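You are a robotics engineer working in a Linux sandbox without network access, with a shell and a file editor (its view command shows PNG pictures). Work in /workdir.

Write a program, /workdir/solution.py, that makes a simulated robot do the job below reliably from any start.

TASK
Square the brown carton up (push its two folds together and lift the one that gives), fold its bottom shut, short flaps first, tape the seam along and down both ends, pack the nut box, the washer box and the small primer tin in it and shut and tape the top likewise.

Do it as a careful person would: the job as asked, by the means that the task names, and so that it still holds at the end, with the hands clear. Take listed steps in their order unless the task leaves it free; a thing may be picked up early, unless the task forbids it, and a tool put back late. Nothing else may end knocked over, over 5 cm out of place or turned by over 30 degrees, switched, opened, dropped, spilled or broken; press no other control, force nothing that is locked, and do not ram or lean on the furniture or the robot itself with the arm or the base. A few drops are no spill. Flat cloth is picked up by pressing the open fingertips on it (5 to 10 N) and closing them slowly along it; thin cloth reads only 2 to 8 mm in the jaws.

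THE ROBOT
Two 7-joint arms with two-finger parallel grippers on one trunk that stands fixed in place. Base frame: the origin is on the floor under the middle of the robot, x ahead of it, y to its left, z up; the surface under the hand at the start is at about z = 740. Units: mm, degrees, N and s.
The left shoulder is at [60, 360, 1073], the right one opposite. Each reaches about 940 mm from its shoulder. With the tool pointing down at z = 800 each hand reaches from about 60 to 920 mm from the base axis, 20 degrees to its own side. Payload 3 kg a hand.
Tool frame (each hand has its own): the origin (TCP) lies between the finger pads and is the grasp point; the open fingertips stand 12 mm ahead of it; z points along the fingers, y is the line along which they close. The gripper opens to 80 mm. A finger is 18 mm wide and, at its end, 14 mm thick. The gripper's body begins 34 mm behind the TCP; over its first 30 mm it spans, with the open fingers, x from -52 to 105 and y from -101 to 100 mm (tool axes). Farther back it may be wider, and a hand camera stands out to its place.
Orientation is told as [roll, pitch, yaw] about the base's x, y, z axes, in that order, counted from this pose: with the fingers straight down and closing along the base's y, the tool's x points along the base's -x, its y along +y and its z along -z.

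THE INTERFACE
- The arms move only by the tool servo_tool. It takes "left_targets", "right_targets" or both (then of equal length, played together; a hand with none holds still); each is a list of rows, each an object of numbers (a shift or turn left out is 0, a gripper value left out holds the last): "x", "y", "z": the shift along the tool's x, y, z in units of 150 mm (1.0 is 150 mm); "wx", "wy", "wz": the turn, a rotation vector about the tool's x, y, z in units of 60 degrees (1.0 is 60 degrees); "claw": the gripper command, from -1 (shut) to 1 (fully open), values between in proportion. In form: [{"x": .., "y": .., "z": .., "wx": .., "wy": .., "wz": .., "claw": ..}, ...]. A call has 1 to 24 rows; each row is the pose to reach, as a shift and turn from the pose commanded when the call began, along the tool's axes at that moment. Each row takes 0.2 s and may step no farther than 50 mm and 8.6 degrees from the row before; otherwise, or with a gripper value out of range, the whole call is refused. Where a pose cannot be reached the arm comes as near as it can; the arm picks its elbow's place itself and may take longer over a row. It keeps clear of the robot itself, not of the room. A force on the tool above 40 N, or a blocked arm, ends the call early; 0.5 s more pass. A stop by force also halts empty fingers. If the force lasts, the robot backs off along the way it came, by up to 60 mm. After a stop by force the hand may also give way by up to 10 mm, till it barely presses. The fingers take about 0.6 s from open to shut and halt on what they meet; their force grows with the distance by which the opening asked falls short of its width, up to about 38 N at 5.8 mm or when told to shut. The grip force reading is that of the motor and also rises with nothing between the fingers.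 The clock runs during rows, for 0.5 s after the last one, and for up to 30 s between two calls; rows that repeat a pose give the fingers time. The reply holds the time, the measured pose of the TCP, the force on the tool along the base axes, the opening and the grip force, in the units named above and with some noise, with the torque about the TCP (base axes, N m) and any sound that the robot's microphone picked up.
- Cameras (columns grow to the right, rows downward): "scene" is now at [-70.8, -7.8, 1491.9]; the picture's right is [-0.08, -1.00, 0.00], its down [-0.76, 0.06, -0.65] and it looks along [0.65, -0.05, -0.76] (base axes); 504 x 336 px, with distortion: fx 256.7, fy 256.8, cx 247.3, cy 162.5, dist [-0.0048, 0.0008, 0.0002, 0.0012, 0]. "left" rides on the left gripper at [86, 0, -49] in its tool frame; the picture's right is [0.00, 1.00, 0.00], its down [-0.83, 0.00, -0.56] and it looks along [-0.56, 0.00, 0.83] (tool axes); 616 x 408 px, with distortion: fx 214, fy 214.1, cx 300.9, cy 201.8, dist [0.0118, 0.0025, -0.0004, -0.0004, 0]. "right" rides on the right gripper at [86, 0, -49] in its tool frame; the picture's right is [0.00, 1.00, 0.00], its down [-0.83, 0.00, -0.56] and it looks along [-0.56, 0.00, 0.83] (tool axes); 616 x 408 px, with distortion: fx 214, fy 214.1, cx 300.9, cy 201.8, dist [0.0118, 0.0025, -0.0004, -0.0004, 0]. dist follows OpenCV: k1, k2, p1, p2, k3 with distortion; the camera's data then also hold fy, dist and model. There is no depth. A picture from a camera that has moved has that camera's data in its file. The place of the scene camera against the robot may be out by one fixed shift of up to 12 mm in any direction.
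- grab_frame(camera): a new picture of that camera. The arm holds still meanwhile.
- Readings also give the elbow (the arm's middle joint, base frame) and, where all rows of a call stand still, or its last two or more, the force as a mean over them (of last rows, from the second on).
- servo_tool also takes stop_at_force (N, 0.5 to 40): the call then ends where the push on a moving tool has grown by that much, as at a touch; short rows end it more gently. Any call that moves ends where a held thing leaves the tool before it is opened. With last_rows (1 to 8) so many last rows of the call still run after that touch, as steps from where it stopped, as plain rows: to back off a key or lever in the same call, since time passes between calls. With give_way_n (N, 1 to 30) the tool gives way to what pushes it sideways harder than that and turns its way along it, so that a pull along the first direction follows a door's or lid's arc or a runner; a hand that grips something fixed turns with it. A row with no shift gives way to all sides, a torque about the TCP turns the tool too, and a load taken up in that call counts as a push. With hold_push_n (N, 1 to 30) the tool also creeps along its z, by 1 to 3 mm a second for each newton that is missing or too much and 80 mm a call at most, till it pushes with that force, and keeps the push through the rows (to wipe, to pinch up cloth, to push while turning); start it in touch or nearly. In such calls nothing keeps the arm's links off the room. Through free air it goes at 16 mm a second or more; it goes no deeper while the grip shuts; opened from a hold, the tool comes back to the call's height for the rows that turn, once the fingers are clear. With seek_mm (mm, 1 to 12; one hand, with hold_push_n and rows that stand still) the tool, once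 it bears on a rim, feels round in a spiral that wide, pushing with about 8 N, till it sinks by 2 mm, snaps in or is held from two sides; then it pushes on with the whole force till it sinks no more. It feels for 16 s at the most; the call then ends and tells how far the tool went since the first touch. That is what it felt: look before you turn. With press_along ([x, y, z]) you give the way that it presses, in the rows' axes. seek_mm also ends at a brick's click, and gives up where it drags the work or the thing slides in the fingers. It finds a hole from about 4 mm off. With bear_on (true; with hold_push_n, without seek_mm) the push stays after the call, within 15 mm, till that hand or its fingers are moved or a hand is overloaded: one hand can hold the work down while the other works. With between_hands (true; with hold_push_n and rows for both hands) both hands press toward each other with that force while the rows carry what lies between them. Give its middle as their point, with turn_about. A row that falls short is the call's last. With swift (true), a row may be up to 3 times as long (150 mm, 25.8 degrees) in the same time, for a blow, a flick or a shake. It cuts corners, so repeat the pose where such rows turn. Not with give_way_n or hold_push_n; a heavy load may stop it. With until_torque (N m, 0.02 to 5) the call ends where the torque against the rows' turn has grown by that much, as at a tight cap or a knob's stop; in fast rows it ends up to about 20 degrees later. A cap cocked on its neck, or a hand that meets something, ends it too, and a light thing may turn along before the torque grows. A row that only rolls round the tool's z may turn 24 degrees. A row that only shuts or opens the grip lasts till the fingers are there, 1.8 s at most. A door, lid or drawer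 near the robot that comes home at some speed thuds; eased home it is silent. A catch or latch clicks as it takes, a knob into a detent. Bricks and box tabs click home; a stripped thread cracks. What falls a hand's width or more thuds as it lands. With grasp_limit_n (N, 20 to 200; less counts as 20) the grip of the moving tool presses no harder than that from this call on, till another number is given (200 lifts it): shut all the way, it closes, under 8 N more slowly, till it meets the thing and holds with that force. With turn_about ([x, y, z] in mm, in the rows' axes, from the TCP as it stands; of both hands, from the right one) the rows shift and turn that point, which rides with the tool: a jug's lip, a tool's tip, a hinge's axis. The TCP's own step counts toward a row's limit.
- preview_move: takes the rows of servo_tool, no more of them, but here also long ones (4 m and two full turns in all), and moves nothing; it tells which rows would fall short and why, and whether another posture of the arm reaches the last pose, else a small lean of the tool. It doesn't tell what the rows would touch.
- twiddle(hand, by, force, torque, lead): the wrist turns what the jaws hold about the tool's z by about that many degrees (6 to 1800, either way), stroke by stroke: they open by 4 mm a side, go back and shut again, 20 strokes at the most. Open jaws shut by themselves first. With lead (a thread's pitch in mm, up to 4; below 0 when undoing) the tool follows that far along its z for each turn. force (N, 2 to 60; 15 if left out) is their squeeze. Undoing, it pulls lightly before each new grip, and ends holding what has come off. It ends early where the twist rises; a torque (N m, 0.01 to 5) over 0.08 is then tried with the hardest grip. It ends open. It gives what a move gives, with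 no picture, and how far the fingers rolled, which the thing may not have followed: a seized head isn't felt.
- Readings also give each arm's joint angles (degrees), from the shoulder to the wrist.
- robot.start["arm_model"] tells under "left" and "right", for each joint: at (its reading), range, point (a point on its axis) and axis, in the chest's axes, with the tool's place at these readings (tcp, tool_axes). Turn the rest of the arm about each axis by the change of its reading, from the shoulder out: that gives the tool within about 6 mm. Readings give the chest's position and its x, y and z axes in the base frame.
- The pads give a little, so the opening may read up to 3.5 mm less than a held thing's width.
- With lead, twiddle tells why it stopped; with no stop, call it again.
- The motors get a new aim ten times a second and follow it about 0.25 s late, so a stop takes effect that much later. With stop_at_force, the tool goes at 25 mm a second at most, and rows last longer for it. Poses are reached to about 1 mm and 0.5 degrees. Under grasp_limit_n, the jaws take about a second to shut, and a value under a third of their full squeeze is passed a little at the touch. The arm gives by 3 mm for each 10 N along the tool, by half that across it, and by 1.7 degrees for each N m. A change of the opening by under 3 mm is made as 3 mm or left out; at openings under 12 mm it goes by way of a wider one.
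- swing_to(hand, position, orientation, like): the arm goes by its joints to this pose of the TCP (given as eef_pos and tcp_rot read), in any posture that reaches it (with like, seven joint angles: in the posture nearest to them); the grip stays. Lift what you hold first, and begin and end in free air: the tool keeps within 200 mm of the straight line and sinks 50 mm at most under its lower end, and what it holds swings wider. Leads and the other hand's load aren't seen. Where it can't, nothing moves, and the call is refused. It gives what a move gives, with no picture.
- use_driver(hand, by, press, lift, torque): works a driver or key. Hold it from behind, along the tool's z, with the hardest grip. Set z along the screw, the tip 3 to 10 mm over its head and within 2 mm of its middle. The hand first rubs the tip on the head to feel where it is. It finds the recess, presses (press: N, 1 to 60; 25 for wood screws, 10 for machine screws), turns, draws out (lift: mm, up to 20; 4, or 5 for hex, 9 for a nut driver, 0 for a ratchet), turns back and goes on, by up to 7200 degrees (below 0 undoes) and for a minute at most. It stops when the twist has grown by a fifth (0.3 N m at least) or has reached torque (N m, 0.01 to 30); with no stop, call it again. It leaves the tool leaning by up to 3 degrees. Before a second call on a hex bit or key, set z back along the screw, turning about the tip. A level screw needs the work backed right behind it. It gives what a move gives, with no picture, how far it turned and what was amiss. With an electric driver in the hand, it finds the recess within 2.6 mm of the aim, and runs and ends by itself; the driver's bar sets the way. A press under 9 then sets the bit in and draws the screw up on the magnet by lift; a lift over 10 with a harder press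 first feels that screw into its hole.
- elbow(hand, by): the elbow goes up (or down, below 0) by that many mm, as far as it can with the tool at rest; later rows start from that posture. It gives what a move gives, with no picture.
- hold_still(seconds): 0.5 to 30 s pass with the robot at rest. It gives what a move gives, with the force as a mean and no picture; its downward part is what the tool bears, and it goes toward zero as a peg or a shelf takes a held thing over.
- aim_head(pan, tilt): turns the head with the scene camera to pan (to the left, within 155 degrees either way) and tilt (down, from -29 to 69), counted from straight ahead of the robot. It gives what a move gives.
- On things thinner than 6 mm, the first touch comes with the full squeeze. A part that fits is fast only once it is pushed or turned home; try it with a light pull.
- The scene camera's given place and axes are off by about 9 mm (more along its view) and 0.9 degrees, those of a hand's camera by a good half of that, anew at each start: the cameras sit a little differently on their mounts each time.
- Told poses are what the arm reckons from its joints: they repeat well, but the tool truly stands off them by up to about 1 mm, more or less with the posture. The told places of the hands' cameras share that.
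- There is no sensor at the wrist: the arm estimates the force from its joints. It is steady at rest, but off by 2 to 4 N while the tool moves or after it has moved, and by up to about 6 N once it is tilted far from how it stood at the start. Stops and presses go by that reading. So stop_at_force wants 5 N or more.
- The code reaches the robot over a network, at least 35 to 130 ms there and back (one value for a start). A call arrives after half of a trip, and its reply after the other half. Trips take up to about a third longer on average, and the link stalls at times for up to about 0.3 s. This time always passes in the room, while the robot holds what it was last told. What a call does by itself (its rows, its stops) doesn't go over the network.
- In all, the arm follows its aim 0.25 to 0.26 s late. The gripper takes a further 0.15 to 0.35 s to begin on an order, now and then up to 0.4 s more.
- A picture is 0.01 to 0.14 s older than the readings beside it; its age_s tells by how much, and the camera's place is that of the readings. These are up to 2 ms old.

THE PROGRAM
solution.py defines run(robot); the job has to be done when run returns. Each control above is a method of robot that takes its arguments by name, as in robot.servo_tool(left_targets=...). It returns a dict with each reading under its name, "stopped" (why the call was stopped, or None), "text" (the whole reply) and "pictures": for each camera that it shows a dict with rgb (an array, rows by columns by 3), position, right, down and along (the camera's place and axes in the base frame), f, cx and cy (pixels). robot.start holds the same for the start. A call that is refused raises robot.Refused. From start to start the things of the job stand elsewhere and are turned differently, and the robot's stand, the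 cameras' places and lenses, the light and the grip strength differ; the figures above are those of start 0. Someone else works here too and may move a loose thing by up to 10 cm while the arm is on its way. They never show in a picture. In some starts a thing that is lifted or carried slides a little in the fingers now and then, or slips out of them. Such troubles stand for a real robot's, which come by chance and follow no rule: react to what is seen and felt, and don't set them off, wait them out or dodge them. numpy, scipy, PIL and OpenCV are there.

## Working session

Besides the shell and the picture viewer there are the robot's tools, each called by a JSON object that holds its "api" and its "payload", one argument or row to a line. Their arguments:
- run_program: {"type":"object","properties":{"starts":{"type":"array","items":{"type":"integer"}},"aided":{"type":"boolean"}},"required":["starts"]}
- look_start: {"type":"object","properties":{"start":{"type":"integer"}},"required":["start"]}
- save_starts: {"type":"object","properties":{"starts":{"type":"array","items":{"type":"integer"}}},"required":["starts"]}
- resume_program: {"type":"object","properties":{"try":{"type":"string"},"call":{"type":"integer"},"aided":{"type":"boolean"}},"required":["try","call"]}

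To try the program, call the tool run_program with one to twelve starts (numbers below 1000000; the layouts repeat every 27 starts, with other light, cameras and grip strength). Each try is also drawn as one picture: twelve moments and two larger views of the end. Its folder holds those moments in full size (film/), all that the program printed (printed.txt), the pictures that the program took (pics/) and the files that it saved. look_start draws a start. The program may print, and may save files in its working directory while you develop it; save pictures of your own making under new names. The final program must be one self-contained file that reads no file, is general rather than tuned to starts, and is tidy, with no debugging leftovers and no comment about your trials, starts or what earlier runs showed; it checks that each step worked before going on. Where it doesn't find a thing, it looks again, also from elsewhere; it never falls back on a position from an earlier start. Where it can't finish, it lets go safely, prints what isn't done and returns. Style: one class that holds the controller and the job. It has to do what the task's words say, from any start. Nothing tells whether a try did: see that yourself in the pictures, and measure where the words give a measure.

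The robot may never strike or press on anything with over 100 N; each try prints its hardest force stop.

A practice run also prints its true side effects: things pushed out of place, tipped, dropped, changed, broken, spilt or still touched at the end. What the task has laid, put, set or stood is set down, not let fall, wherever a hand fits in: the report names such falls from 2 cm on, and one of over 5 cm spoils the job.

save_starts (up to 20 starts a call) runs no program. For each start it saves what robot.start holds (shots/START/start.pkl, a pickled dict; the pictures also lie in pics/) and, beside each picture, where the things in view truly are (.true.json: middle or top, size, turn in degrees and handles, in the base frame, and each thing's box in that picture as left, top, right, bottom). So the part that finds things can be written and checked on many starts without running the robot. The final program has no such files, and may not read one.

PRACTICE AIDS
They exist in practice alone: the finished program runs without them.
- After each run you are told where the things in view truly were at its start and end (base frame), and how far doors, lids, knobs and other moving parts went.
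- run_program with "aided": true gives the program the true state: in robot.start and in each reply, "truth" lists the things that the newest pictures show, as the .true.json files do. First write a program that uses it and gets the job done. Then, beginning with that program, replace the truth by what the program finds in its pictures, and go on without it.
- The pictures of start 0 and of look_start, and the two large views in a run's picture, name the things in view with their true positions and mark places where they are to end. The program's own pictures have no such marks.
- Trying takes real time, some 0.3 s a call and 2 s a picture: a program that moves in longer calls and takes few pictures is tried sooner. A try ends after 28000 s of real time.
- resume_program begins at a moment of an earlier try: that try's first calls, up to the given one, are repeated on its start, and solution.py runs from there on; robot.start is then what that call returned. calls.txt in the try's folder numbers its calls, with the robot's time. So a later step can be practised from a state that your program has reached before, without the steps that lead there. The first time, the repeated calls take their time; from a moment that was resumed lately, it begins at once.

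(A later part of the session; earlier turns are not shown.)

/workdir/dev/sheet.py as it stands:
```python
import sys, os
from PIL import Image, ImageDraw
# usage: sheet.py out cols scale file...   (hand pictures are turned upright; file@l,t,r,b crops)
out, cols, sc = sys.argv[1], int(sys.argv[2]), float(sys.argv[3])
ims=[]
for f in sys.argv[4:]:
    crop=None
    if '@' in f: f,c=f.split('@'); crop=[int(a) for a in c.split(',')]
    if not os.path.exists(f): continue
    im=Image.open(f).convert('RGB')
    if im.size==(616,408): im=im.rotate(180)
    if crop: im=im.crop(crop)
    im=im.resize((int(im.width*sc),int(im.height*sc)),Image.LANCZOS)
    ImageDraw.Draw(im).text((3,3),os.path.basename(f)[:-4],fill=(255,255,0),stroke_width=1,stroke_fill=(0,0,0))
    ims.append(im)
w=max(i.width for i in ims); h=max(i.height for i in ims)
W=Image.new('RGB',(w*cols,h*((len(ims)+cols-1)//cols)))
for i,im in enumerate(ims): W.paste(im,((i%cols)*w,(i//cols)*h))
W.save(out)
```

{"api": "run_program", "payload": {
  "starts": [108,109,110,111,112,113,114,115,116,117,118,119],
  "aided": false
}}

```text
start 108: the program ran to its end; ended at 778 s after 352 calls; force stops 0; side effects: none; picture: runs/082_start108/film.png
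truly, at the start (base frame, mm): brown carton middle [551.0, -152.0, 742.0], turned -61.0 degrees; nut box middle [725.0, 138.0, 759.0], turned -68.0 degrees; brown carton inside top [512.0, -174.0, 828.0], turned -61.0 degrees; washer box middle [551.0, 178.0, 756.0], turned 109.0 degrees; small primer tin middle [459.0, 99.0, 760.0], turned 52.0 degrees; brown carton back bottom flap middle [551.0, -346.0, 752.0], turned to 0.0 degrees (shut 90.0, open 0.0); brown carton back wall middle [633.0, -301.0, 752.0], turned to 178.0 degrees (shut 90.0, open 0.0); brown carton front bottom flap middle [469.0, -198.0, 742.0], turned to 0.0 degrees (shut 90.0, open 0.0); brown carton back top flap middle [715.0, -255.0, 752.0], turned to 0.0 degrees (shut 90.0, open 0.0); brown carton left bottom flap middle [455.0, -165.0, 749.0], turned to 0.0 degrees (shut 90.0, open 0.0); brown carton left wall middle [534.0, -121.0, 749.0], turned to 2.0 degrees (shut 90.0, open 0.0); brown carton front top flap middle [633.0, -107.0, 742.0], turned to 0.0 degrees (shut 90.0, open 0.0); brown carton left top flap middle [612.0, -78.0, 749.0], turned to 0.0 degrees (shut 90.0, open 0.0)
truly, at the end (base frame, mm): brown carton middle [596.0, -257.0, 792.0], turned -174.0 degrees; brown carton front top flap middle [592.0, -214.0, 843.0], turned to 90.2 degrees (shut 90.0, open 0.0); brown carton right top flap middle [509.0, -179.0, 839.0], turned to 90.0 degrees (shut 90.0, open 0.0); brown carton right wall middle [466.0, -184.0, 792.0], turned to 89.8 degrees (shut 90.0, open 0.0); red tape gun middle [758.0, -648.0, 769.0], turned -14.0 degrees; brown carton back top flap middle [582.0, -128.0, 843.0], turned to 90.2 degrees (shut 90.0, open 0.0)
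truly, parts that move: brown carton back bottom flap turns from 90 (shut) to 0 (open) degrees: 0 at the start, -0.2 to 90.2 on the way, 90 at the end; brown carton back wall turns from 90 (shut) to 0 (open) degrees: 178 at the start, 47.7 to 178 on the way, 90.2 at the end; brown carton front bottom flap turns from 90 (shut) to 0 (open) degrees: 0 at the start, -0.2 to 90.2 on the way, 90 at the end; brown carton back top flap turns from 90 (shut) to 0 (open) degrees: 0 at the start, -0.1 to 90.2 on the way, 90.2 at the end; brown carton left bottom flap turns from 90 (shut) to 0 (open) degrees: 0 at the start, 0 to 118.4 on the way, 89.7 at the end; brown carton left wall turns from 90 (shut) to 0 (open) degrees: 2 at the start, 2 to 132.3 on the way, 89.8 at the end; brown carton front top flap turns from 90 (shut) to 0 (open) degrees: 0 at the start, -0.3 to 90.3 on the way, 90.2 at the end; brown carton left top flap turns from 90 (shut) to 0 (open) degrees: 0 at the start, 0 to 120.3 on the way, 90 at the end
Trying to pack the washer box: the washer box slipped out of the fingers.
All done.

start 109: the program ran to its end; ended at 732 s after 342 calls; force stops 0; side effects: none; picture: runs/082_start109/film.png
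truly, at the start (base frame, mm): brown carton middle [694.0, -114.0, 742.0], turned -116.0 degrees; nut box middle [607.0, 251.0, 759.0], turned -149.0 degrees; brown carton inside top [654.0, -94.0, 828.0], turned -116.0 degrees; washer box middle [560.0, 76.0, 756.0], turned 95.0 degrees; small primer tin middle [639.0, 114.0, 760.0], turned 154.0 degrees; brown carton back bottom flap middle [535.0, -226.0, 752.0], turned to 0.0 degrees (shut 90.0, open 0.0); brown carton right bottom flap middle [523.0, -259.0, 745.0], turned to -0.0 degrees (shut 90.0, open 0.0); brown carton back wall middle [620.0, -267.0, 752.0], turned to 178.0 degrees (shut 90.0, open 0.0); brown carton back top flap middle [704.0, -308.0, 752.0], turned to 0.0 degrees (shut 90.0, open 0.0); brown carton front bottom flap middle [609.0, -73.0, 742.0], turned to 0.0 degrees (shut 90.0, open 0.0); brown carton left bottom flap middle [628.0, -43.0, 749.0], turned to 0.0 degrees (shut 90.0, open 0.0); brown carton left wall middle [709.0, -82.0, 749.0], turned to 2.0 degrees (shut 90.0, open 0.0); brown carton front top flap middle [778.0, -155.0, 742.0], turned to 0.0 degrees (shut 90.0, open 0.0); brown carton left top flap middle [790.0, -121.0, 749.0], turned to 0.0 degrees (shut 90.0, open 0.0)
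truly, at the end (base frame, mm): brown carton middle [616.0, -242.0, 792.0], turned -180.0 degrees; red tape gun middle [713.0, -582.0, 769.0], turned 0.0 degrees; brown carton front top flap middle [616.0, -199.0, 843.0], turned to 90.2 degrees (shut 90.0, open 0.0); brown carton right top flap middle [537.0, -156.0, 839.0], turned to 90.0 degrees (shut 90.0, open 0.0); brown carton right wall middle [494.0, -156.0, 792.0], turned to 89.9 degrees (shut 90.0, open 0.0)
truly, parts that move: brown carton back bottom flap turns from 90 (shut) to 0 (open) degrees: 0 at the start, -0.3 to 90.3 on the way, 90 at the end; brown carton right bottom flap turns from 90 (shut) to 0 (open) degrees: -0 at the start, -0 to 120.2 on the way, 89.9 at the end; brown carton back wall turns from 90 (shut) to 0 (open) degrees: 178 at the start, 48.2 to 178 on the way, 90.1 at the end; brown carton back top flap turns from 90 (shut) to 0 (open) degrees: 0 at the start, -0.1 to 90.3 on the way, 90.3 at the end; brown carton front bottom flap turns from 90 (shut) to 0 (open) degrees: 0 at the start, -0.3 to 90.3 on the way, 90 at the end; brown carton left bottom flap turns from 90 (shut) to 0 (open) degrees: 0 at the start, 0 to 118.6 on the way, 89.7 at the end; brown carton left wall turns from 90 (shut) to 0 (open) degrees: 2 at the start, 2 to 131.8 on the way, 89.9 at the end; brown carton front top flap turns from 90 (shut) to 0 (open) degrees: 0 at the start, -0.1 to 90.3 on the way, 90.2 at the end
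Trying to pack the washer box: the washer box slipped out of the fingers.
All done.

start 110: the program ran to its end; ended at 773 s after 351 calls; force stops 0; side effects: none; picture: runs/082_start110/film.png
truly, at the start (base frame, mm): brown carton middle [690.0, -265.0, 742.0], turned -90.0 degrees; nut box middle [582.0, 5.0, 759.0], turned 82.0 degrees; brown carton inside top [645.0, -265.0, 828.0], turned -90.0 degrees; washer box middle [792.0, 94.0, 756.0], turned 147.0 degrees; small primer tin middle [742.0, 3.0, 760.0], turned -155.0 degrees; brown carton front bottom flap middle [596.0, -265.0, 742.0], turned to 0.0 degrees (shut 90.0, open 0.0); brown carton left bottom flap middle [600.0, -230.0, 749.0], turned to 0.0 degrees (shut 90.0, open 0.0); brown carton back bottom flap middle [596.0, -435.0, 752.0], turned to 0.0 degrees (shut 90.0, open 0.0); brown carton left wall middle [690.0, -230.0, 749.0], turned to 2.0 degrees (shut 90.0, open 0.0); brown carton back wall middle [690.0, -435.0, 752.0], turned to 178.0 degrees (shut 90.0, open 0.0); brown carton front top flap middle [784.0, -265.0, 742.0], turned to 0.0 degrees (shut 90.0, open 0.0); brown carton left top flap middle [780.0, -230.0, 749.0], turned to 0.0 degrees (shut 90.0, open 0.0); brown carton back top flap middle [784.0, -435.0, 752.0], turned to 0.0 degrees (shut 90.0, open 0.0)
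truly, at the end (base frame, mm): brown carton middle [637.0, -233.0, 792.0], turned 178.0 degrees; brown carton front top flap middle [639.0, -190.0, 843.0], turned to 90.2 degrees (shut 90.0, open 0.0); brown carton right top flap middle [562.0, -143.0, 839.0], turned to 90.0 degrees (shut 90.0, open 0.0); red tape gun middle [721.0, -728.0, 769.0], turned 10.0 degrees
truly, parts that move: brown carton front bottom flap turns from 90 (shut) to 0 (open) degrees: 0 at the start, -0.3 to 90.3 on the way, 90 at the end; brown carton left bottom flap turns from 90 (shut) to 0 (open) degrees: 0 at the start, 0 to 118.9 on the way, 89.7 at the end; brown carton back bottom flap turns from 90 (shut) to 0 (open) degrees: 0 at the start, -0.2 to 90.3 on the way, 90 at the end; brown carton left wall turns from 90 (shut) to 0 (open) degrees: 2 at the start, 2 to 131.9 on the way, 89.9 at the end; brown carton back wall turns from 90 (shut) to 0 (open) degrees: 178 at the start, 48.1 to 178 on the way, 90.1 at the end; brown carton front top flap turns from 90 (shut) to 0 (open) degrees: 0 at the start, -0.2 to 90.3 on the way, 90.2 at the end; brown carton left top flap turns from 90 (shut) to 0 (open) degrees: 0 at the start, 0 to 120.3 on the way, 90 at the end; brown carton back top flap turns from 90 (shut) to 0 (open) degrees: 0 at the start, 0 to 90.3 on the way, 90.3 at the end
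Trying to tape the bottom: the tape gun slipped out of the fingers.
All done.

start 111: the program ran to its end; ended at 701 s after 323 calls; force stops 0; side effects: none; picture: runs/082_start111/film.png
truly, at the start (base frame, mm): brown carton middle [690.0, -165.0, 742.0], turned -90.0 degrees; nut box middle [554.0, 156.0, 759.0], turned 54.0 degrees; brown carton inside top [645.0, -165.0, 828.0], turned -90.0 degrees; washer box middle [679.0, 27.0, 756.0], turned 129.0 degrees; small primer tin middle [679.0, 211.0, 760.0], turned -43.0 degrees; brown carton back bottom flap middle [596.0, -335.0, 752.0], turned to 0.0 degrees (shut 90.0, open 0.0); brown carton back wall middle [690.0, -335.0, 752.0], turned to 178.0 degrees (shut 90.0, open 0.0); brown carton front bottom flap middle [596.0, -165.0, 742.0], turned to 0.0 degrees (shut 90.0, open 0.0); brown carton left bottom flap middle [600.0, -130.0, 749.0], turned to 0.0 degrees (shut 90.0, open 0.0); brown carton left wall middle [690.0, -130.0, 749.0], turned to 2.0 degrees (shut 90.0, open 0.0); brown carton back top flap middle [784.0, -335.0, 752.0], turned to 0.0 degrees (shut 90.0, open 0.0); brown carton front top flap middle [784.0, -165.0, 742.0], turned to 0.0 degrees (shut 90.0, open 0.0); brown carton left top flap middle [780.0, -130.0, 749.0], turned to 0.0 degrees (shut 90.0, open 0.0)
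truly, at the end (base frame, mm): brown carton middle [635.0, -232.0, 792.0], turned 177.0 degrees; red tape gun middle [724.0, -624.0, 769.0], turned 10.0 degrees; brown carton front top flap middle [637.0, -189.0, 843.0], turned to 90.2 degrees (shut 90.0, open 0.0); brown carton right top flap middle [561.0, -141.0, 839.0], turned to 90.0 degrees (shut 90.0, open 0.0)
truly, parts that move: brown carton back bottom flap turns from 90 (shut) to 0 (open) degrees: 0 at the start, -0.1 to 90.3 on the way, 90 at the end; brown carton back wall turns from 90 (shut) to 0 (open) degrees: 178 at the start, 47.7 to 178 on the way, 90.1 at the end; brown carton front bottom flap turns from 90 (shut) to 0 (open) degrees: 0 at the start, -0.2 to 90.3 on the way, 90 at the end; brown carton left bottom flap turns from 90 (shut) to 0 (open) degrees: 0 at the start, 0 to 117.8 on the way, 89.7 at the end; brown carton left wall turns from 90 (shut) to 0 (open) degrees: 2 at the start, 2 to 132.3 on the way, 89.9 at the end; brown carton back top flap turns from 90 (shut) to 0 (open) degrees: 0 at the start, 0 to 90.3 on the way, 90.3 at the end; brown carton front top flap turns from 90 (shut) to 0 (open) degrees: 0 at the start, -0.4 to 90.3 on the way, 90.2 at the end; brown carton left top flap turns from 90 (shut) to 0 (open) degrees: 0 at the start, 0 to 121.4 on the way, 90 at the end
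All done.

start 112: the program ran to its end; ended at 772 s after 347 calls; force stops 0; side effects: none; picture: runs/082_start112/film.png
truly, at the start (base frame, mm): brown carton middle [683.0, -238.0, 742.0], turned -110.0 degrees; nut box middle [674.0, 161.0, 759.0], turned 58.0 degrees; brown carton inside top [641.0, -223.0, 828.0], turned -110.0 degrees; washer box middle [746.0, -24.0, 756.0], turned 54.0 degrees; small primer tin middle [598.0, 10.0, 760.0], turned 60.0 degrees; brown carton back bottom flap middle [537.0, -366.0, 752.0], turned to 0.0 degrees (shut 90.0, open 0.0); brown carton right bottom flap middle [528.0, -400.0, 745.0], turned to -0.0 degrees (shut 90.0, open 0.0); brown carton back wall middle [625.0, -398.0, 752.0], turned to 178.0 degrees (shut 90.0, open 0.0); brown carton left bottom flap middle [610.0, -175.0, 749.0], turned to 0.0 degrees (shut 90.0, open 0.0); brown carton front bottom flap middle [595.0, -206.0, 742.0], turned to 0.0 degrees (shut 90.0, open 0.0); brown carton back top flap middle [713.0, -430.0, 752.0], turned to 0.0 degrees (shut 90.0, open 0.0); brown carton left wall middle [695.0, -205.0, 749.0], turned to 2.0 degrees (shut 90.0, open 0.0)
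truly, at the end (base frame, mm): brown carton middle [634.0, -244.0, 792.0], turned 177.0 degrees; brown carton front top flap middle [636.0, -201.0, 843.0], turned to 90.2 degrees (shut 90.0, open 0.0); brown carton right top flap middle [560.0, -153.0, 839.0], turned to 90.0 degrees (shut 90.0, open 0.0); red tape gun middle [735.0, -697.0, 769.0], turned 14.0 degrees; brown carton right wall middle [517.0, -151.0, 792.0], turned to 89.8 degrees (shut 90.0, open 0.0)
truly, parts that move: brown carton back bottom flap turns from 90 (shut) to 0 (open) degrees: 0 at the start, -0.1 to 90.3 on the way, 90 at the end; brown carton right bottom flap turns from 90 (shut) to 0 (open) degrees: -0 at the start, -0 to 116.5 on the way, 89.9 at the end; brown carton back wall turns from 90 (shut) to 0 (open) degrees: 178 at the start, 48.5 to 178 on the way, 90.2 at the end; brown carton left bottom flap turns from 90 (shut) to 0 (open) degrees: 0 at the start, 0 to 122.1 on the way, 89.7 at the end; brown carton front bottom flap turns from 90 (shut) to 0 (open) degrees: 0 at the start, -0.3 to 90.3 on the way, 90 at the end; brown carton back top flap turns from 90 (shut) to 0 (open) degrees: 0 at the start, 0 to 90.3 on the way, 90.3 at the end; brown carton left wall turns from 90 (shut) to 0 (open) degrees: 2 at the start, 2 to 131.5 on the way, 89.8 at the end; brown carton right wall turns from 90 (shut) to 0 (open) degrees: 2 at the start, 2 to 91.9 on the way, 89.8 at the end
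All done.

start 113: the program ran to its end; ended at 180 s after 90 calls; force stops 0; side effects: none; picture: runs/082_start113/film.png
truly, at the start (base frame, mm): brown carton middle [681.0, -208.0, 742.0], turned -88.0 degrees; nut box middle [550.0, 85.0, 759.0], turned -82.0 degrees; brown carton inside top [636.0, -210.0, 828.0], turned -88.0 degrees; washer box middle [743.0, 21.0, 756.0], turned 110.0 degrees; small primer tin middle [648.0, -12.0, 760.0], turned -136.0 degrees; brown carton back bottom flap middle [593.0, -382.0, 752.0], turned to 0.0 degrees (shut 90.0, open 0.0); brown carton front bottom flap middle [587.0, -212.0, 742.0], turned to 0.0 degrees (shut 90.0, open 0.0); brown carton left bottom flap middle [589.0, -177.0, 749.0], turned to 0.0 degrees (shut 90.0, open 0.0); brown carton back wall middle [687.0, -378.0, 752.0], turned to 178.0 degrees (shut 90.0, open 0.0); brown carton left wall middle [679.0, -173.0, 749.0], turned to 2.0 degrees (shut 90.0, open 0.0); brown carton back top flap middle [781.0, -374.0, 752.0], turned to 0.0 degrees (shut 90.0, open 0.0); brown carton front top flap middle [774.0, -205.0, 742.0], turned to 0.0 degrees (shut 90.0, open 0.0); brown carton left top flap middle [769.0, -170.0, 749.0], turned to 0.0 degrees (shut 90.0, open 0.0)
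truly, at the end (base frame, mm): brown carton middle [681.0, -208.0, 742.0], turned -88.0 degrees; nut box middle [568.0, 112.0, 759.0], turned -69.0 degrees; brown carton inside top [636.0, -210.0, 828.0], turned -88.0 degrees; washer box middle [573.0, 133.0, 794.0], turned -160.0 degrees; small primer tin middle [648.0, -12.0, 760.0], turned -136.0 degrees; brown carton back bottom flap middle [593.0, -382.0, 752.0], turned to 0.0 degrees (shut 90.0, open 0.0); brown carton back wall middle [687.0, -378.0, 752.0], turned to 178.0 degrees (shut 90.0, open 0.0); red tape gun middle [724.0, -626.0, 769.0], turned 10.0 degrees; brown carton back top flap middle [781.0, -374.0, 752.0], turned to 0.0 degrees (shut 90.0, open 0.0); brown carton front bottom flap middle [587.0, -212.0, 742.0], turned to 0.0 degrees (shut 90.0, open 0.0)
truly, parts that move: brown carton back bottom flap turns from 90 (shut) to 0 (open) degrees: 0 at the start, 0 to 0 on the way, 0 at the end; brown carton front bottom flap turns from 90 (shut) to 0 (open) degrees: 0 at the start, 0 to 0 on the way, 0 at the end; brown carton left bottom flap turns from 90 (shut) to 0 (open) degrees: 0 at the start, 0 to 0 on the way, 0 at the end; brown carton back wall turns from 90 (shut) to 0 (open) degrees: 178 at the start, 178 to 178 on the way, 178 at the end; brown carton left wall turns from 90 (shut) to 0 (open) degrees: 2 at the start, 2 to 2 on the way, 2 at the end; brown carton back top flap turns from 90 (shut) to 0 (open) degrees: 0 at the start, 0 to 0 on the way, 0 at the end; brown carton front top flap turns from 90 (shut) to 0 (open) degrees: 0 at the start, 0 to 0 on the way, 0 at the end; brown carton left top flap turns from 90 (shut) to 0 (open) degrees: 0 at the start, 0 to 0 on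 the way, 0 at the end
Trying to bring the nut box within reach: the nut box slipped out of the fingers.
Trying to bring the washer box within reach: no hand can get at the washer box.
Trying to bring the washer box within reach: no hand can get at the washer box.
Trying to bring the washer box within reach: no hand can get at the washer box.
Trying to bring the washer box within reach: no hand can get at the washer box.
Trying to bring the washer box within reach: no hand can get at the washer box.
Trying to bring the washer box within reach: no hand can get at the washer box.
Trying to bring the washer box within reach: no hand can get at the washer box.
Trying to bring the washer box within reach: no hand can get at the washer box.
Not done: bring the washer box within reach; bring the small primer tin within reach; make room for the carton; square the carton up; stand the carton bottom up; fold the short bottom flaps; turn the bottom seam toward the robot; fold the long bottom flaps; tape the bottom; turn the carton upright; pack the nut box; pack the washer box; pack the small primer tin; fold the short top flaps; turn the top seam toward the robot; fold the long top flaps; tape the top

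start 114: the program ran to its end; ended at 742 s after 331 calls; force stops 0; side effects: none; picture: runs/082_start114/film.png
truly, at the start (base frame, mm): brown carton middle [597.0, -196.0, 742.0], turned -75.0 degrees; nut box middle [475.0, 95.0, 759.0], turned -86.0 degrees; brown carton inside top [554.0, -207.0, 828.0], turned -75.0 degrees; washer box middle [745.0, 122.0, 756.0], turned 1.0 degrees; small primer tin middle [546.0, 265.0, 760.0], turned 28.0 degrees; brown carton front bottom flap middle [507.0, -220.0, 742.0], turned to 0.0 degrees (shut 90.0, open 0.0); brown carton left bottom flap middle [501.0, -185.0, 749.0], turned to 0.0 degrees (shut 90.0, open 0.0); brown carton back bottom flap middle [550.0, -384.0, 752.0], turned to 0.0 degrees (shut 90.0, open 0.0); brown carton left wall middle [588.0, -162.0, 749.0], turned to 2.0 degrees (shut 90.0, open 0.0); brown carton back wall middle [641.0, -360.0, 752.0], turned to 178.0 degrees (shut 90.0, open 0.0); brown carton left top flap middle [675.0, -139.0, 749.0], turned to 0.0 degrees (shut 90.0, open 0.0); brown carton front top flap middle [688.0, -171.0, 742.0], turned to 0.0 degrees (shut 90.0, open 0.0); brown carton back top flap middle [732.0, -336.0, 752.0], turned to 0.0 degrees (shut 90.0, open 0.0)
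truly, at the end (base frame, mm): brown carton middle [572.0, -275.0, 792.0], turned -174.0 degrees; red tape gun middle [601.0, -648.0, 769.0], turned 1.0 degrees; brown carton front top flap middle [568.0, -233.0, 843.0], turned to 90.2 degrees (shut 90.0, open 0.0); brown carton right top flap middle [485.0, -197.0, 839.0], turned to 90.0 degrees (shut 90.0, open 0.0); brown carton right wall middle [442.0, -202.0, 792.0], turned to 89.8 degrees (shut 90.0, open 0.0); brown carton back top flap middle [558.0, -146.0, 843.0], turned to 90.3 degrees (shut 90.0, open 0.0)
truly, parts that move: brown carton front bottom flap turns from 90 (shut) to 0 (open) degrees: 0 at the start, -0.2 to 90.3 on the way, 90 at the end; brown carton left bottom flap turns from 90 (shut) to 0 (open) degrees: 0 at the start, 0 to 119.3 on the way, 89.7 at the end; brown carton back bottom flap turns from 90 (shut) to 0 (open) degrees: 0 at the start, -0.2 to 90.3 on the way, 90 at the end; brown carton left wall turns from 90 (shut) to 0 (open) degrees: 2 at the start, 2 to 131.9 on the way, 89.8 at the end; brown carton back wall turns from 90 (shut) to 0 (open) degrees: 178 at the start, 48.1 to 178 on the way, 90.2 at the end; brown carton left top flap turns from 90 (shut) to 0 (open) degrees: 0 at the start, 0 to 119.3 on the way, 90 at the end; brown carton front top flap turns from 90 (shut) to 0 (open) degrees: 0 at the start, -0.2 to 90.3 on the way, 90.2 at the end; brown carton back top flap turns from 90 (shut) to 0 (open) degrees: 0 at the start, -0.2 to 90.3 on the way, 90.3 at the end
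All done.

start 115: the program ran to its end; ended at 738 s after 338 calls; force stops 0; side effects: none; picture: runs/082_start115/film.png
truly, at the start (base frame, mm): brown carton middle [624.0, -200.0, 742.0], turned -83.0 degrees; nut box middle [702.0, 14.0, 759.0], turned -88.0 degrees; brown carton inside top [580.0, -206.0, 828.0], turned -83.0 degrees; washer box middle [828.0, 53.0, 756.0], turned -174.0 degrees; small primer tin middle [629.0, 113.0, 760.0], turned 17.0 degrees; brown carton back bottom flap middle [551.0, -380.0, 752.0], turned to 0.0 degrees (shut 90.0, open 0.0); brown carton front bottom flap middle [531.0, -212.0, 742.0], turned to 0.0 degrees (shut 90.0, open 0.0); brown carton left bottom flap middle [531.0, -176.0, 749.0], turned to 0.0 degrees (shut 90.0, open 0.0); brown carton back wall middle [644.0, -369.0, 752.0], turned to 178.0 degrees (shut 90.0, open 0.0); brown carton left wall middle [620.0, -166.0, 749.0], turned to 2.0 degrees (shut 90.0, open 0.0); brown carton back top flap middle [738.0, -358.0, 752.0], turned to 0.0 degrees (shut 90.0, open 0.0); brown carton left top flap middle [709.0, -155.0, 749.0], turned to 0.0 degrees (shut 90.0, open 0.0); brown carton front top flap middle [717.0, -189.0, 742.0], turned to 0.0 degrees (shut 90.0, open 0.0)
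truly, at the end (base frame, mm): brown carton middle [636.0, -238.0, 792.0], turned 177.0 degrees; red tape gun middle [697.0, -668.0, 769.0], turned 6.0 degrees; brown carton front top flap middle [638.0, -195.0, 843.0], turned to 90.2 degrees (shut 90.0, open 0.0); brown carton right top flap middle [561.0, -148.0, 839.0], turned to 90.0 degrees (shut 90.0, open 0.0); brown carton right wall middle [518.0, -146.0, 792.0], turned to 89.8 degrees (shut 90.0, open 0.0)
truly, parts that move: brown carton back bottom flap turns from 90 (shut) to 0 (open) degrees: 0 at the start, -0.2 to 90.2 on the way, 90 at the end; brown carton front bottom flap turns from 90 (shut) to 0 (open) degrees: 0 at the start, -0.2 to 90.3 on the way, 90 at the end; brown carton left bottom flap turns from 90 (shut) to 0 (open) degrees: 0 at the start, 0 to 119.3 on the way, 89.7 at the end; brown carton back wall turns from 90 (shut) to 0 (open) degrees: 178 at the start, 48 to 178 on the way, 90.2 at the end; brown carton left wall turns from 90 (shut) to 0 (open) degrees: 2 at the start, 2 to 132 on the way, 89.8 at the end; brown carton back top flap turns from 90 (shut) to 0 (open) degrees: 0 at the start, -0.4 to 90.3 on the way, 90.3 at the end; brown carton left top flap turns from 90 (shut) to 0 (open) degrees: 0 at the start, 0 to 121.7 on the way, 90 at the end; brown carton front top flap turns from 90 (shut) to 0 (open) degrees: 0 at the start, -0.6 to 90.3 on the way, 90.2 at the end
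All done.

start 116: the program ran to its end; ended at 732 s after 332 calls; force stops 0; side effects: none; picture: runs/082_start116/film.png
truly, at the start (base frame, mm): brown carton middle [696.0, -130.0, 742.0], turned -105.0 degrees; nut box middle [792.0, 154.0, 759.0], turned 173.0 degrees; brown carton inside top [653.0, -119.0, 828.0], turned -105.0 degrees; washer box middle [684.0, 86.0, 756.0], turned 47.0 degrees; small primer tin middle [560.0, 123.0, 760.0], turned 23.0 degrees; brown carton back bottom flap middle [561.0, -270.0, 752.0], turned to 0.0 degrees (shut 90.0, open 0.0); brown carton back wall middle [651.0, -294.0, 752.0], turned to 178.0 degrees (shut 90.0, open 0.0); brown carton front bottom flap middle [605.0, -106.0, 742.0], turned to 0.0 degrees (shut 90.0, open 0.0); brown carton left bottom flap middle [618.0, -73.0, 749.0], turned to 0.0 degrees (shut 90.0, open 0.0); brown carton left wall middle [705.0, -97.0, 749.0], turned to 2.0 degrees (shut 90.0, open 0.0); brown carton back top flap middle [742.0, -319.0, 752.0], turned to 0.0 degrees (shut 90.0, open 0.0); brown carton front top flap middle [786.0, -155.0, 742.0], turned to 0.0 degrees (shut 90.0, open 0.0); brown carton left top flap middle [792.0, -120.0, 749.0], turned to 0.0 degrees (shut 90.0, open 0.0)
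truly, at the end (base frame, mm): brown carton middle [632.0, -203.0, 792.0], turned 177.0 degrees; red tape gun middle [760.0, -561.0, 769.0], turned 20.0 degrees; brown carton front top flap middle [634.0, -160.0, 843.0], turned to 90.2 degrees (shut 90.0, open 0.0); brown carton back wall middle [639.0, -30.0, 792.0], turned to 90.2 degrees (shut 90.0, open 0.0)
truly, parts that move: brown carton back bottom flap turns from 90 (shut) to 0 (open) degrees: 0 at the start, -0.2 to 90.3 on the way, 90 at the end; brown carton back wall turns from 90 (shut) to 0 (open) degrees: 178 at the start, 47.8 to 178 on the way, 90.2 at the end; brown carton front bottom flap turns from 90 (shut) to 0 (open) degrees: 0 at the start, -0.2 to 90.3 on the way, 90 at the end; brown carton left bottom flap turns from 90 (shut) to 0 (open) degrees: 0 at the start, 0 to 118.5 on the way, 89.7 at the end; brown carton left wall turns from 90 (shut) to 0 (open) degrees: 2 at the start, 2 to 132.2 on the way, 89.8 at the end; brown carton back top flap turns from 90 (shut) to 0 (open) degrees: 0 at the start, -0.1 to 90.3 on the way, 90.3 at the end; brown carton front top flap turns from 90 (shut) to 0 (open) degrees: 0 at the start, -0.2 to 90.3 on the way, 90.2 at the end; brown carton left top flap turns from 90 (shut) to 0 (open) degrees: 0 at the start, 0 to 120.8 on the way, 90 at the end
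Trying to tape the top: the tape gun slipped out of the fingers.
All done.

start 117: the program ran to its end; ended at 685 s after 308 calls; force stops 0; side effects: none; picture: runs/082_start117/film.png
truly, at the start (base frame, mm): brown carton middle [607.0, -21.0, 742.0], turned -91.0 degrees; nut box middle [611.0, 208.0, 759.0], turned 176.0 degrees; brown carton inside top [563.0, -20.0, 828.0], turned -91.0 degrees; washer box middle [774.0, 231.0, 756.0], turned -93.0 degrees; small primer tin middle [657.0, 336.0, 760.0], turned -126.0 degrees; brown carton back bottom flap middle [510.0, -189.0, 752.0], turned to 0.0 degrees (shut 90.0, open 0.0); brown carton back wall middle [604.0, -191.0, 752.0], turned to 178.0 degrees (shut 90.0, open 0.0); brown carton front bottom flap middle [513.0, -19.0, 742.0], turned to 0.0 degrees (shut 90.0, open 0.0); brown carton back top flap middle [698.0, -193.0, 752.0], turned to 0.0 degrees (shut 90.0, open 0.0); brown carton left bottom flap middle [518.0, 16.0, 749.0], turned to 0.0 degrees (shut 90.0, open 0.0); brown carton left wall middle [608.0, 14.0, 749.0], turned to 2.0 degrees (shut 90.0, open 0.0); brown carton front top flap middle [701.0, -23.0, 742.0], turned to 0.0 degrees (shut 90.0, open 0.0); brown carton left top flap middle [698.0, 12.0, 749.0], turned to 0.0 degrees (shut 90.0, open 0.0)
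truly, at the end (base frame, mm): brown carton middle [601.0, -206.0, 792.0], turned -178.0 degrees; red tape gun middle [753.0, -538.0, 769.0], turned -6.0 degrees; brown carton front top flap middle [599.0, -163.0, 843.0], turned to 90.2 degrees (shut 90.0, open 0.0); brown carton back wall middle [594.0, -33.0, 792.0], turned to 90.2 degrees (shut 90.0, open 0.0); brown carton right top flap middle [519.0, -122.0, 839.0], turned to 90.0 degrees (shut 90.0, open 0.0); brown carton back top flap middle [596.0, -76.0, 843.0], turned to 90.3 degrees (shut 90.0, open 0.0)
truly, parts that move: brown carton back bottom flap turns from 90 (shut) to 0 (open) degrees: 0 at the start, -0.1 to 90.3 on the way, 90 at the end; brown carton back wall turns from 90 (shut) to 0 (open) degrees: 178 at the start, 48.4 to 178 on the way, 90.2 at the end; brown carton front bottom flap turns from 90 (shut) to 0 (open) degrees: 0 at the start, -0.4 to 90.3 on the way, 90 at the end; brown carton back top flap turns from 90 (shut) to 0 (open) degrees: 0 at the start, -0.2 to 90.3 on the way, 90.3 at the end; brown carton left bottom flap turns from 90 (shut) to 0 (open) degrees: 0 at the start, 0 to 119.8 on the way, 89.7 at the end; brown carton left wall turns from 90 (shut) to 0 (open) degrees: 2 at the start, 2 to 131.6 on the way, 89.8 at the end; brown carton front top flap turns from 90 (shut) to 0 (open) degrees: 0 at the start, -0.1 to 90.3 on the way, 90.2 at the end; brown carton left top flap turns from 90 (shut) to 0 (open) degrees: 0 at the start, 0 to 119.7 on the way, 90 at the end
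All done.

start 118: the program ran to its end; ended at 720 s after 318 calls; force stops 0; side effects: none; picture: runs/082_start118/film.png
truly, at the start (base frame, mm): brown carton middle [609.0, -168.0, 742.0], turned -97.0 degrees; nut box middle [624.0, 33.0, 759.0], turned 130.0 degrees; brown carton inside top [565.0, -162.0, 828.0], turned -97.0 degrees; washer box middle [678.0, 202.0, 756.0], turned -81.0 degrees; small primer tin middle [781.0, 157.0, 760.0], turned 136.0 degrees; brown carton back bottom flap middle [495.0, -324.0, 752.0], turned to 0.0 degrees (shut 90.0, open 0.0); brown carton front bottom flap middle [516.0, -156.0, 742.0], turned to 0.0 degrees (shut 90.0, open 0.0); brown carton back wall middle [588.0, -336.0, 752.0], turned to 178.0 degrees (shut 90.0, open 0.0); brown carton left bottom flap middle [525.0, -122.0, 749.0], turned to 0.0 degrees (shut 90.0, open 0.0); brown carton left wall middle [614.0, -133.0, 749.0], turned to 2.0 degrees (shut 90.0, open 0.0); brown carton back top flap middle [681.0, -348.0, 752.0], turned to 0.0 degrees (shut 90.0, open 0.0); brown carton front top flap middle [702.0, -180.0, 742.0], turned to 0.0 degrees (shut 90.0, open 0.0); brown carton left top flap middle [703.0, -145.0, 749.0], turned to 0.0 degrees (shut 90.0, open 0.0)
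truly, at the end (base frame, mm): brown carton middle [620.0, -243.0, 792.0], turned -180.0 degrees; brown carton front top flap middle [619.0, -200.0, 843.0], turned to 90.2 degrees (shut 90.0, open 0.0); brown carton right top flap middle [540.0, -156.0, 839.0], turned to 90.0 degrees (shut 90.0, open 0.0); brown carton right wall middle [497.0, -157.0, 792.0], turned to 89.8 degrees (shut 90.0, open 0.0)
truly, parts that move: brown carton back bottom flap turns from 90 (shut) to 0 (open) degrees: 0 at the start, 0 to 90.3 on the way, 90 at the end; brown carton front bottom flap turns from 90 (shut) to 0 (open) degrees: 0 at the start, -0.1 to 90.3 on the way, 90 at the end; brown carton back wall turns from 90 (shut) to 0 (open) degrees: 178 at the start, 48 to 178 on the way, 90.2 at the end; brown carton left bottom flap turns from 90 (shut) to 0 (open) degrees: 0 at the start, 0 to 118.8 on the way, 89.7 at the end; brown carton left wall turns from 90 (shut) to 0 (open) degrees: 2 at the start, 2 to 132 on the way, 89.8 at the end; brown carton back top flap turns from 90 (shut) to 0 (open) degrees: 0 at the start, -0.2 to 90.3 on the way, 90.3 at the end; brown carton front top flap turns from 90 (shut) to 0 (open) degrees: 0 at the start, 0 to 90.3 on the way, 90.2 at the end; brown carton left top flap turns from 90 (shut) to 0 (open) degrees: 0 at the start, 0 to 121.1 on the way, 90 at the end
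All done.

start 119: the program ran to its end; ended at 752 s after 338 calls; force stops 0; side effects: none; picture: runs/082_start119/film.png
truly, at the start (base frame, mm): brown carton middle [609.0, -240.0, 742.0], turned -97.0 degrees; nut box middle [571.0, -27.0, 759.0], turned -24.0 degrees; brown carton inside top [565.0, -234.0, 828.0], turned -97.0 degrees; washer box middle [741.0, -31.0, 756.0], turned 112.0 degrees; small primer tin middle [654.0, 223.0, 760.0], turned -89.0 degrees; brown carton back bottom flap middle [495.0, -397.0, 752.0], turned to 0.0 degrees (shut 90.0, open 0.0); brown carton back wall middle [588.0, -408.0, 752.0], turned to 178.0 degrees (shut 90.0, open 0.0); brown carton left bottom flap middle [524.0, -194.0, 749.0], turned to 0.0 degrees (shut 90.0, open 0.0); brown carton front bottom flap middle [516.0, -228.0, 742.0], turned to 0.0 degrees (shut 90.0, open 0.0); brown carton back top flap middle [681.0, -420.0, 752.0], turned to 0.0 degrees (shut 90.0, open 0.0); brown carton left wall middle [613.0, -205.0, 749.0], turned to 2.0 degrees (shut 90.0, open 0.0); brown carton front top flap middle [702.0, -251.0, 742.0], turned to 0.0 degrees (shut 90.0, open 0.0); brown carton left top flap middle [702.0, -216.0, 749.0], turned to 0.0 degrees (shut 90.0, open 0.0)
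truly, at the end (base frame, mm): brown carton middle [612.0, -239.0, 792.0], turned -180.0 degrees; brown carton front top flap middle [612.0, -196.0, 843.0], turned to 90.2 degrees (shut 90.0, open 0.0); red tape gun middle [740.0, -638.0, 769.0], turned -16.0 degrees; brown carton right top flap middle [533.0, -152.0, 839.0], turned to 90.0 degrees (shut 90.0, open 0.0); brown carton right wall middle [489.0, -152.0, 792.0], turned to 89.8 degrees (shut 90.0, open 0.0)
truly, parts that move: brown carton back bottom flap turns from 90 (shut) to 0 (open) degrees: 0 at the start, -0.1 to 90.3 on the way, 90 at the end; brown carton back wall turns from 90 (shut) to 0 (open) degrees: 178 at the start, 47.5 to 178 on the way, 90.2 at the end; brown carton left bottom flap turns from 90 (shut) to 0 (open) degrees: 0 at the start, 0 to 120.6 on the way, 89.7 at the end; brown carton front bottom flap turns from 90 (shut) to 0 (open) degrees: 0 at the start, -0.1 to 90.3 on the way, 90 at the end; brown carton back top flap turns from 90 (shut) to 0 (open) degrees: 0 at the start, -0.1 to 90.3 on the way, 90.3 at the end; brown carton left wall turns from 90 (shut) to 0 (open) degrees: 2 at the start, 2 to 132.5 on the way, 89.8 at the end; brown carton front top flap turns from 90 (shut) to 0 (open) degrees: 0 at the start, 0 to 90.3 on the way, 90.2 at the end; brown carton left top flap turns from 90 (shut) to 0 (open) degrees: 0 at the start, 0 to 120.7 on the way, 90 at the end
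All done.
```

View /workdir/runs/082_start113/film.png

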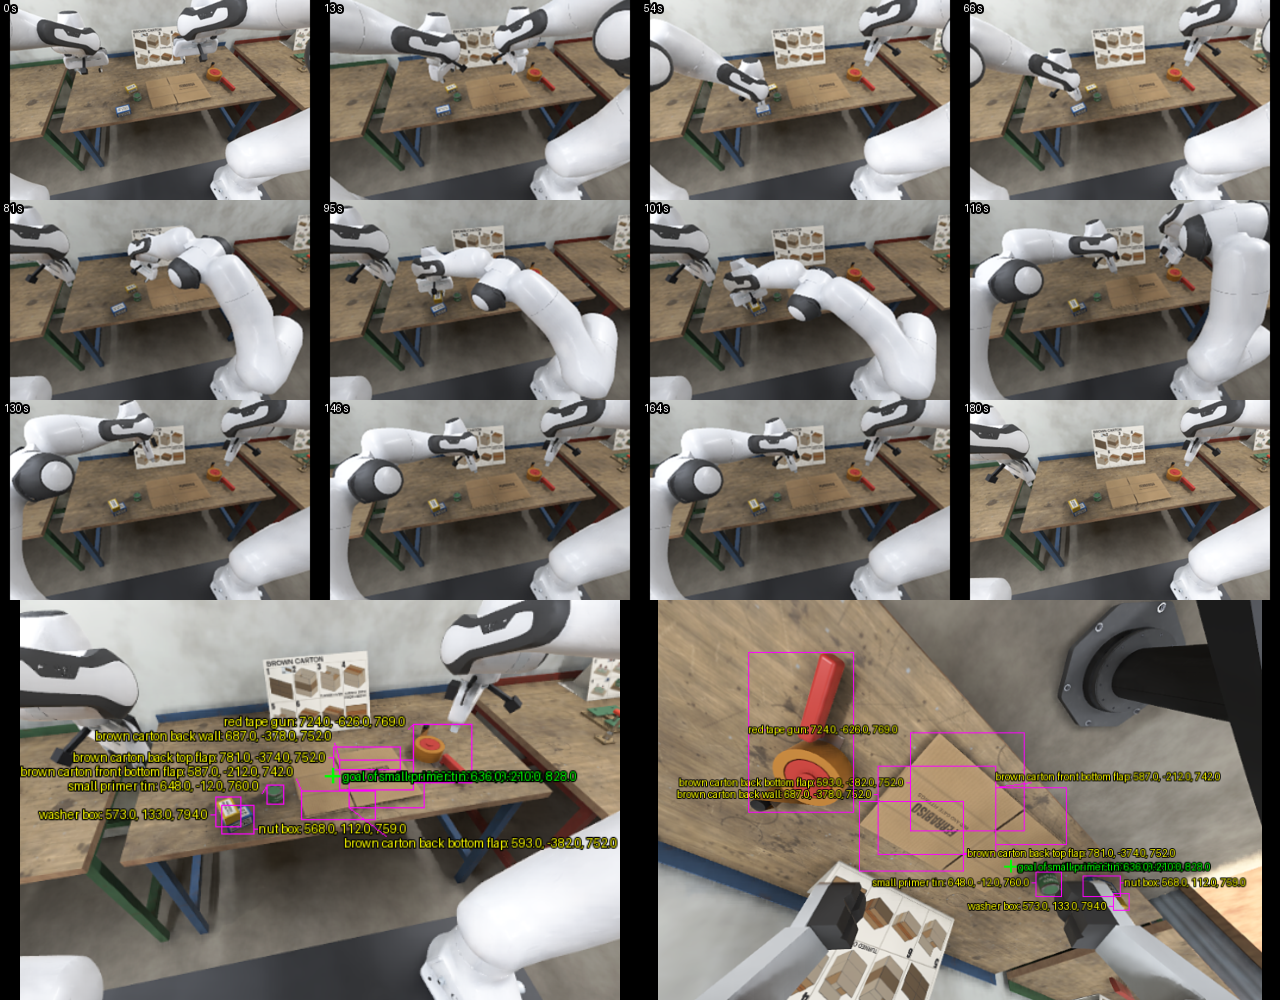

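```bash
cd /workdir && cut -c1-260 runs/082_start113/calls.txt | sed -n 1,95p; ls runs/082_start113/pics | grep png | head -60
```

```text
1 3.5 s servo_tool
2 3.6 s grab_frame
3 3.7 s grab_frame
4 6.2 s servo_tool
5 6.4 s grab_frame
6 6.5 s grab_frame
7 11.2 s servo_tool
8 12.7 s servo_tool
9 12.8 s grab_frame
10 12.9 s grab_frame
11 15.2 s servo_tool
12 15.3 s grab_frame
13 15.5 s grab_frame
14 48.4 s servo_tool
15 53.1 s servo_tool
16 54.1 s servo_tool
17 54.2 s grab_frame
18 56.7 s servo_tool
19 58.7 s servo_tool
20 60.9 s servo_tool
21 62.3 s servo_tool
22 64.3 s servo_tool
23 65.9 s servo_tool
24 67.5 s servo_tool
25 67.7 s grab_frame
26 71.9 s servo_tool
27 72.0 s grab_frame
28 72.2 s grab_frame
29 76.1 s servo_tool
30 81.2 s servo_tool
31 82.6 s servo_tool
32 82.7 s grab_frame
33 85.1 s servo_tool
34 87.1 s servo_tool
35 89.0 s servo_tool
36 90.4 s servo_tool
37 95.1 s servo_tool
38 97.3 s servo_tool
39 98.5 s servo_tool
40 99.3 s servo_tool
41 100.7 s servo_tool
42 101.9 s servo_tool
43 102.0 s grab_frame
44 107.9 s servo_tool
45 109.2 s servo_tool
46 110.8 s servo_tool
47 112.4 s servo_tool
48 116.3 s servo_tool
49 116.5 s grab_frame
50 116.6 s grab_frame
51 119.6 s servo_tool
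52 121.3 s servo_tool
53 122.9 s servo_tool
54 125.6 s servo_tool
55 125.7 s grab_frame
56 125.8 s grab_frame
57 128.5 s servo_tool
58 130.1 s servo_tool
59 131.7 s servo_tool
60 134.2 s servo_tool
61 134.4 s grab_frame
62 134.5 s grab_frame
63 137.4 s servo_tool
64 139.0 s servo_tool
65 140.7 s servo_tool
66 143.3 s servo_tool
67 143.5 s grab_frame
68 143.6 s grab_frame
69 146.3 s servo_tool
70 147.9 s servo_tool
71 149.6 s servo_tool
72 152.2 s servo_tool
73 152.4 s grab_frame
74 152.5 s grab_frame
75 155.3 s servo_tool
76 156.9 s servo_tool
77 158.6 s servo_tool
78 161.1 s servo_tool
79 161.2 s grab_frame
80 161.3 s grab_frame
81 164.0 s servo_tool
82 165.7 s servo_tool
83 167.3 s servo_tool
84 169.8 s servo_tool
85 169.9 s grab_frame
86 170.1 s grab_frame
87 172.9 s servo_tool
88 174.5 s servo_tool
89 176.2 s servo_tool
90 179.8 s servo_tool
000_left.png
000_right.png
000_scene.png
002_left.png
003_right.png
006_left.png
007_right.png
011_left.png
012_right.png
014_left.png
015_right.png
021_left.png
031_left.png
034_left.png
035_right.png
040_right.png
054_right.png
062_left.png
063_right.png
069_left.png
070_right.png
076_left.png
077_right.png
083_left.png
084_right.png
090_left.png
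091_right.png
097_left.png
098_right.png
104_left.png
105_right.png
```

```bash
cd /workdir && P=runs/082_start113/pics; python3 dev/sheet.py /tmp/s113.png 2 1.0 $P/021_left.png $P/031_left.png $P/034_left.png $P/035_right.png $P/040_right.png $P/054_right.png; cat $P/031_left.json; cat dev/off.py
```

```text
{"position": [540.7, 206.0, 920.9], "right": [0.8582, 0.5133, -0.0034], "down": [0.428, -0.712, 0.5566], "along": [0.2832, -0.4792, -0.8307], "f": 214.0, "cx": 300.9, "cy": 201.8, "fy": 214.1, "dist": [0.0118, 0.0025, -0.0004, -0.0004, 0], "model": "radial", "age_s": 0.021}"""offline helpers: build the class from src and feed it recorded views"""
import pickle, sys, glob, time, json, numpy as np, cv2
sys.path.insert(0,'/workdir/dev')
code=''.join(open(f).read() for f in sorted(glob.glob('/workdir/src/*.py')))
open('/tmp/built.py','w').write(code); sys.path.insert(0,'/tmp')
from built import *
np.set_printoptions(precision=2,suppress=True,linewidth=200)
class R: pass
def packer(s=0, cls=CartonPacker):
    r=R(); r.start=pickle.load(open(f'/workdir/shots/{s%27}/start.pkl','rb')); return cls(r)
def revive(p,v):
    p.readings=v['readings']; p.robot.grab_frame=lambda camera:{'pictures':{camera:v}}
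    return CartonPacker.look(p,v['hand'])
def survey(path):
    s=int(path.split('start')[1].split('/')[0]); p=packer(s)
    views=[revive(p,v) for v in pickle.load(open(path,'rb'))]
    T={t['name'].replace('red ',''):t for v in views for t in v['truth']}
    return s,p,views,T
def rgb(im): return np.uint8(np.clip(np.exp(im)-12,0,255))
def save(path,ims,cols):
    ims=list(ims)
    while len(ims)%cols: ims.append(ims[0]*0)
    W=np.vstack([np.hstack(ims[i:i+cols]) for i in range(0,len(ims),cols)])
    cv2.imwrite(path,W[:,:,::-1] if W.ndim==3 else W)
def tpose(t): return np.r_[t['centre'][:2],740.], rot(Z,t['yaw'])
def flat(T):
    if 'brown carton' not in T:
        w=T['brown carton back wall']; n=-np.array(w['axis']); u=np.array([n[1],-n[0],0])
        T['brown carton']=dict(centre=(np.array(w['pivot'])-290*u).tolist(),yaw=np.degrees(np.arctan2(u[1],u[0])))
    c=np.array(T['brown carton']['centre']); w=np.array(T['brown carton back wall']['pivot'])-c
    return np.array([c[0],c[1],np.degrees(np.arctan2(w[1],w[0])),2,0,0,0,0])
def recall(run,*tags):
    run=sorted(glob.glob(f'/workdir/runs/{run}*'))[0]; p=packer(int(run.split('start')[1])); views=[]
    import zlib
    st=[f for f in sorted(glob.glob(run+'/state*.z')) if int(f[-5:-2])<=max(13,int(tags[0][:3]))]
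    if st: p.__dict__.update({k:v for k,v in pickle.loads(zlib.decompress(open(st[-1],'rb').read())).items() if k in('backdrop','on_table')})
    for t in tags:
        v=pickle.load(open(f'{run}/v{t}.pkl','rb')); v['rgb']=cv2.imread(f'{run}/v{t}.png')[:,:,::-1].copy(); v['image']=np.log(np.float32(v['rgb'])+12); views.append(v); p.__dict__.update(v['state'])
    return p,views
def overlay(p,v,*shapes,sc=1.5):
    im=cv2.resize(v['rgb'],None,fx=sc,fy=sc,interpolation=cv2.INTER_CUBIC)
    for (strokes,solids),col in zip(shapes,((0,255,255),(255,0,255))):
        P=strokes[:,0]
        for x,y in p.project(v,P[p.visible(v,P,solids)]): cv2.circle(im,(int((x+.5)*sc),int((y+.5)*sc)),1,col,-1)
    return im[::-1,::-1]
def tool_of(v): return v['hands'][0 if v['hand']=='left' else -1][0]
def hold_shape(p,v):
    (name,(origin,axes)),(place,tool)=p.held[v['hand']],tool_of(v)
    return lambda s:p.thing_shape(name,(place+tool@(rot(Y,s[2])@origin+(s[0],0,s[1])),tool@rot(Y,s[2])@axes))
```

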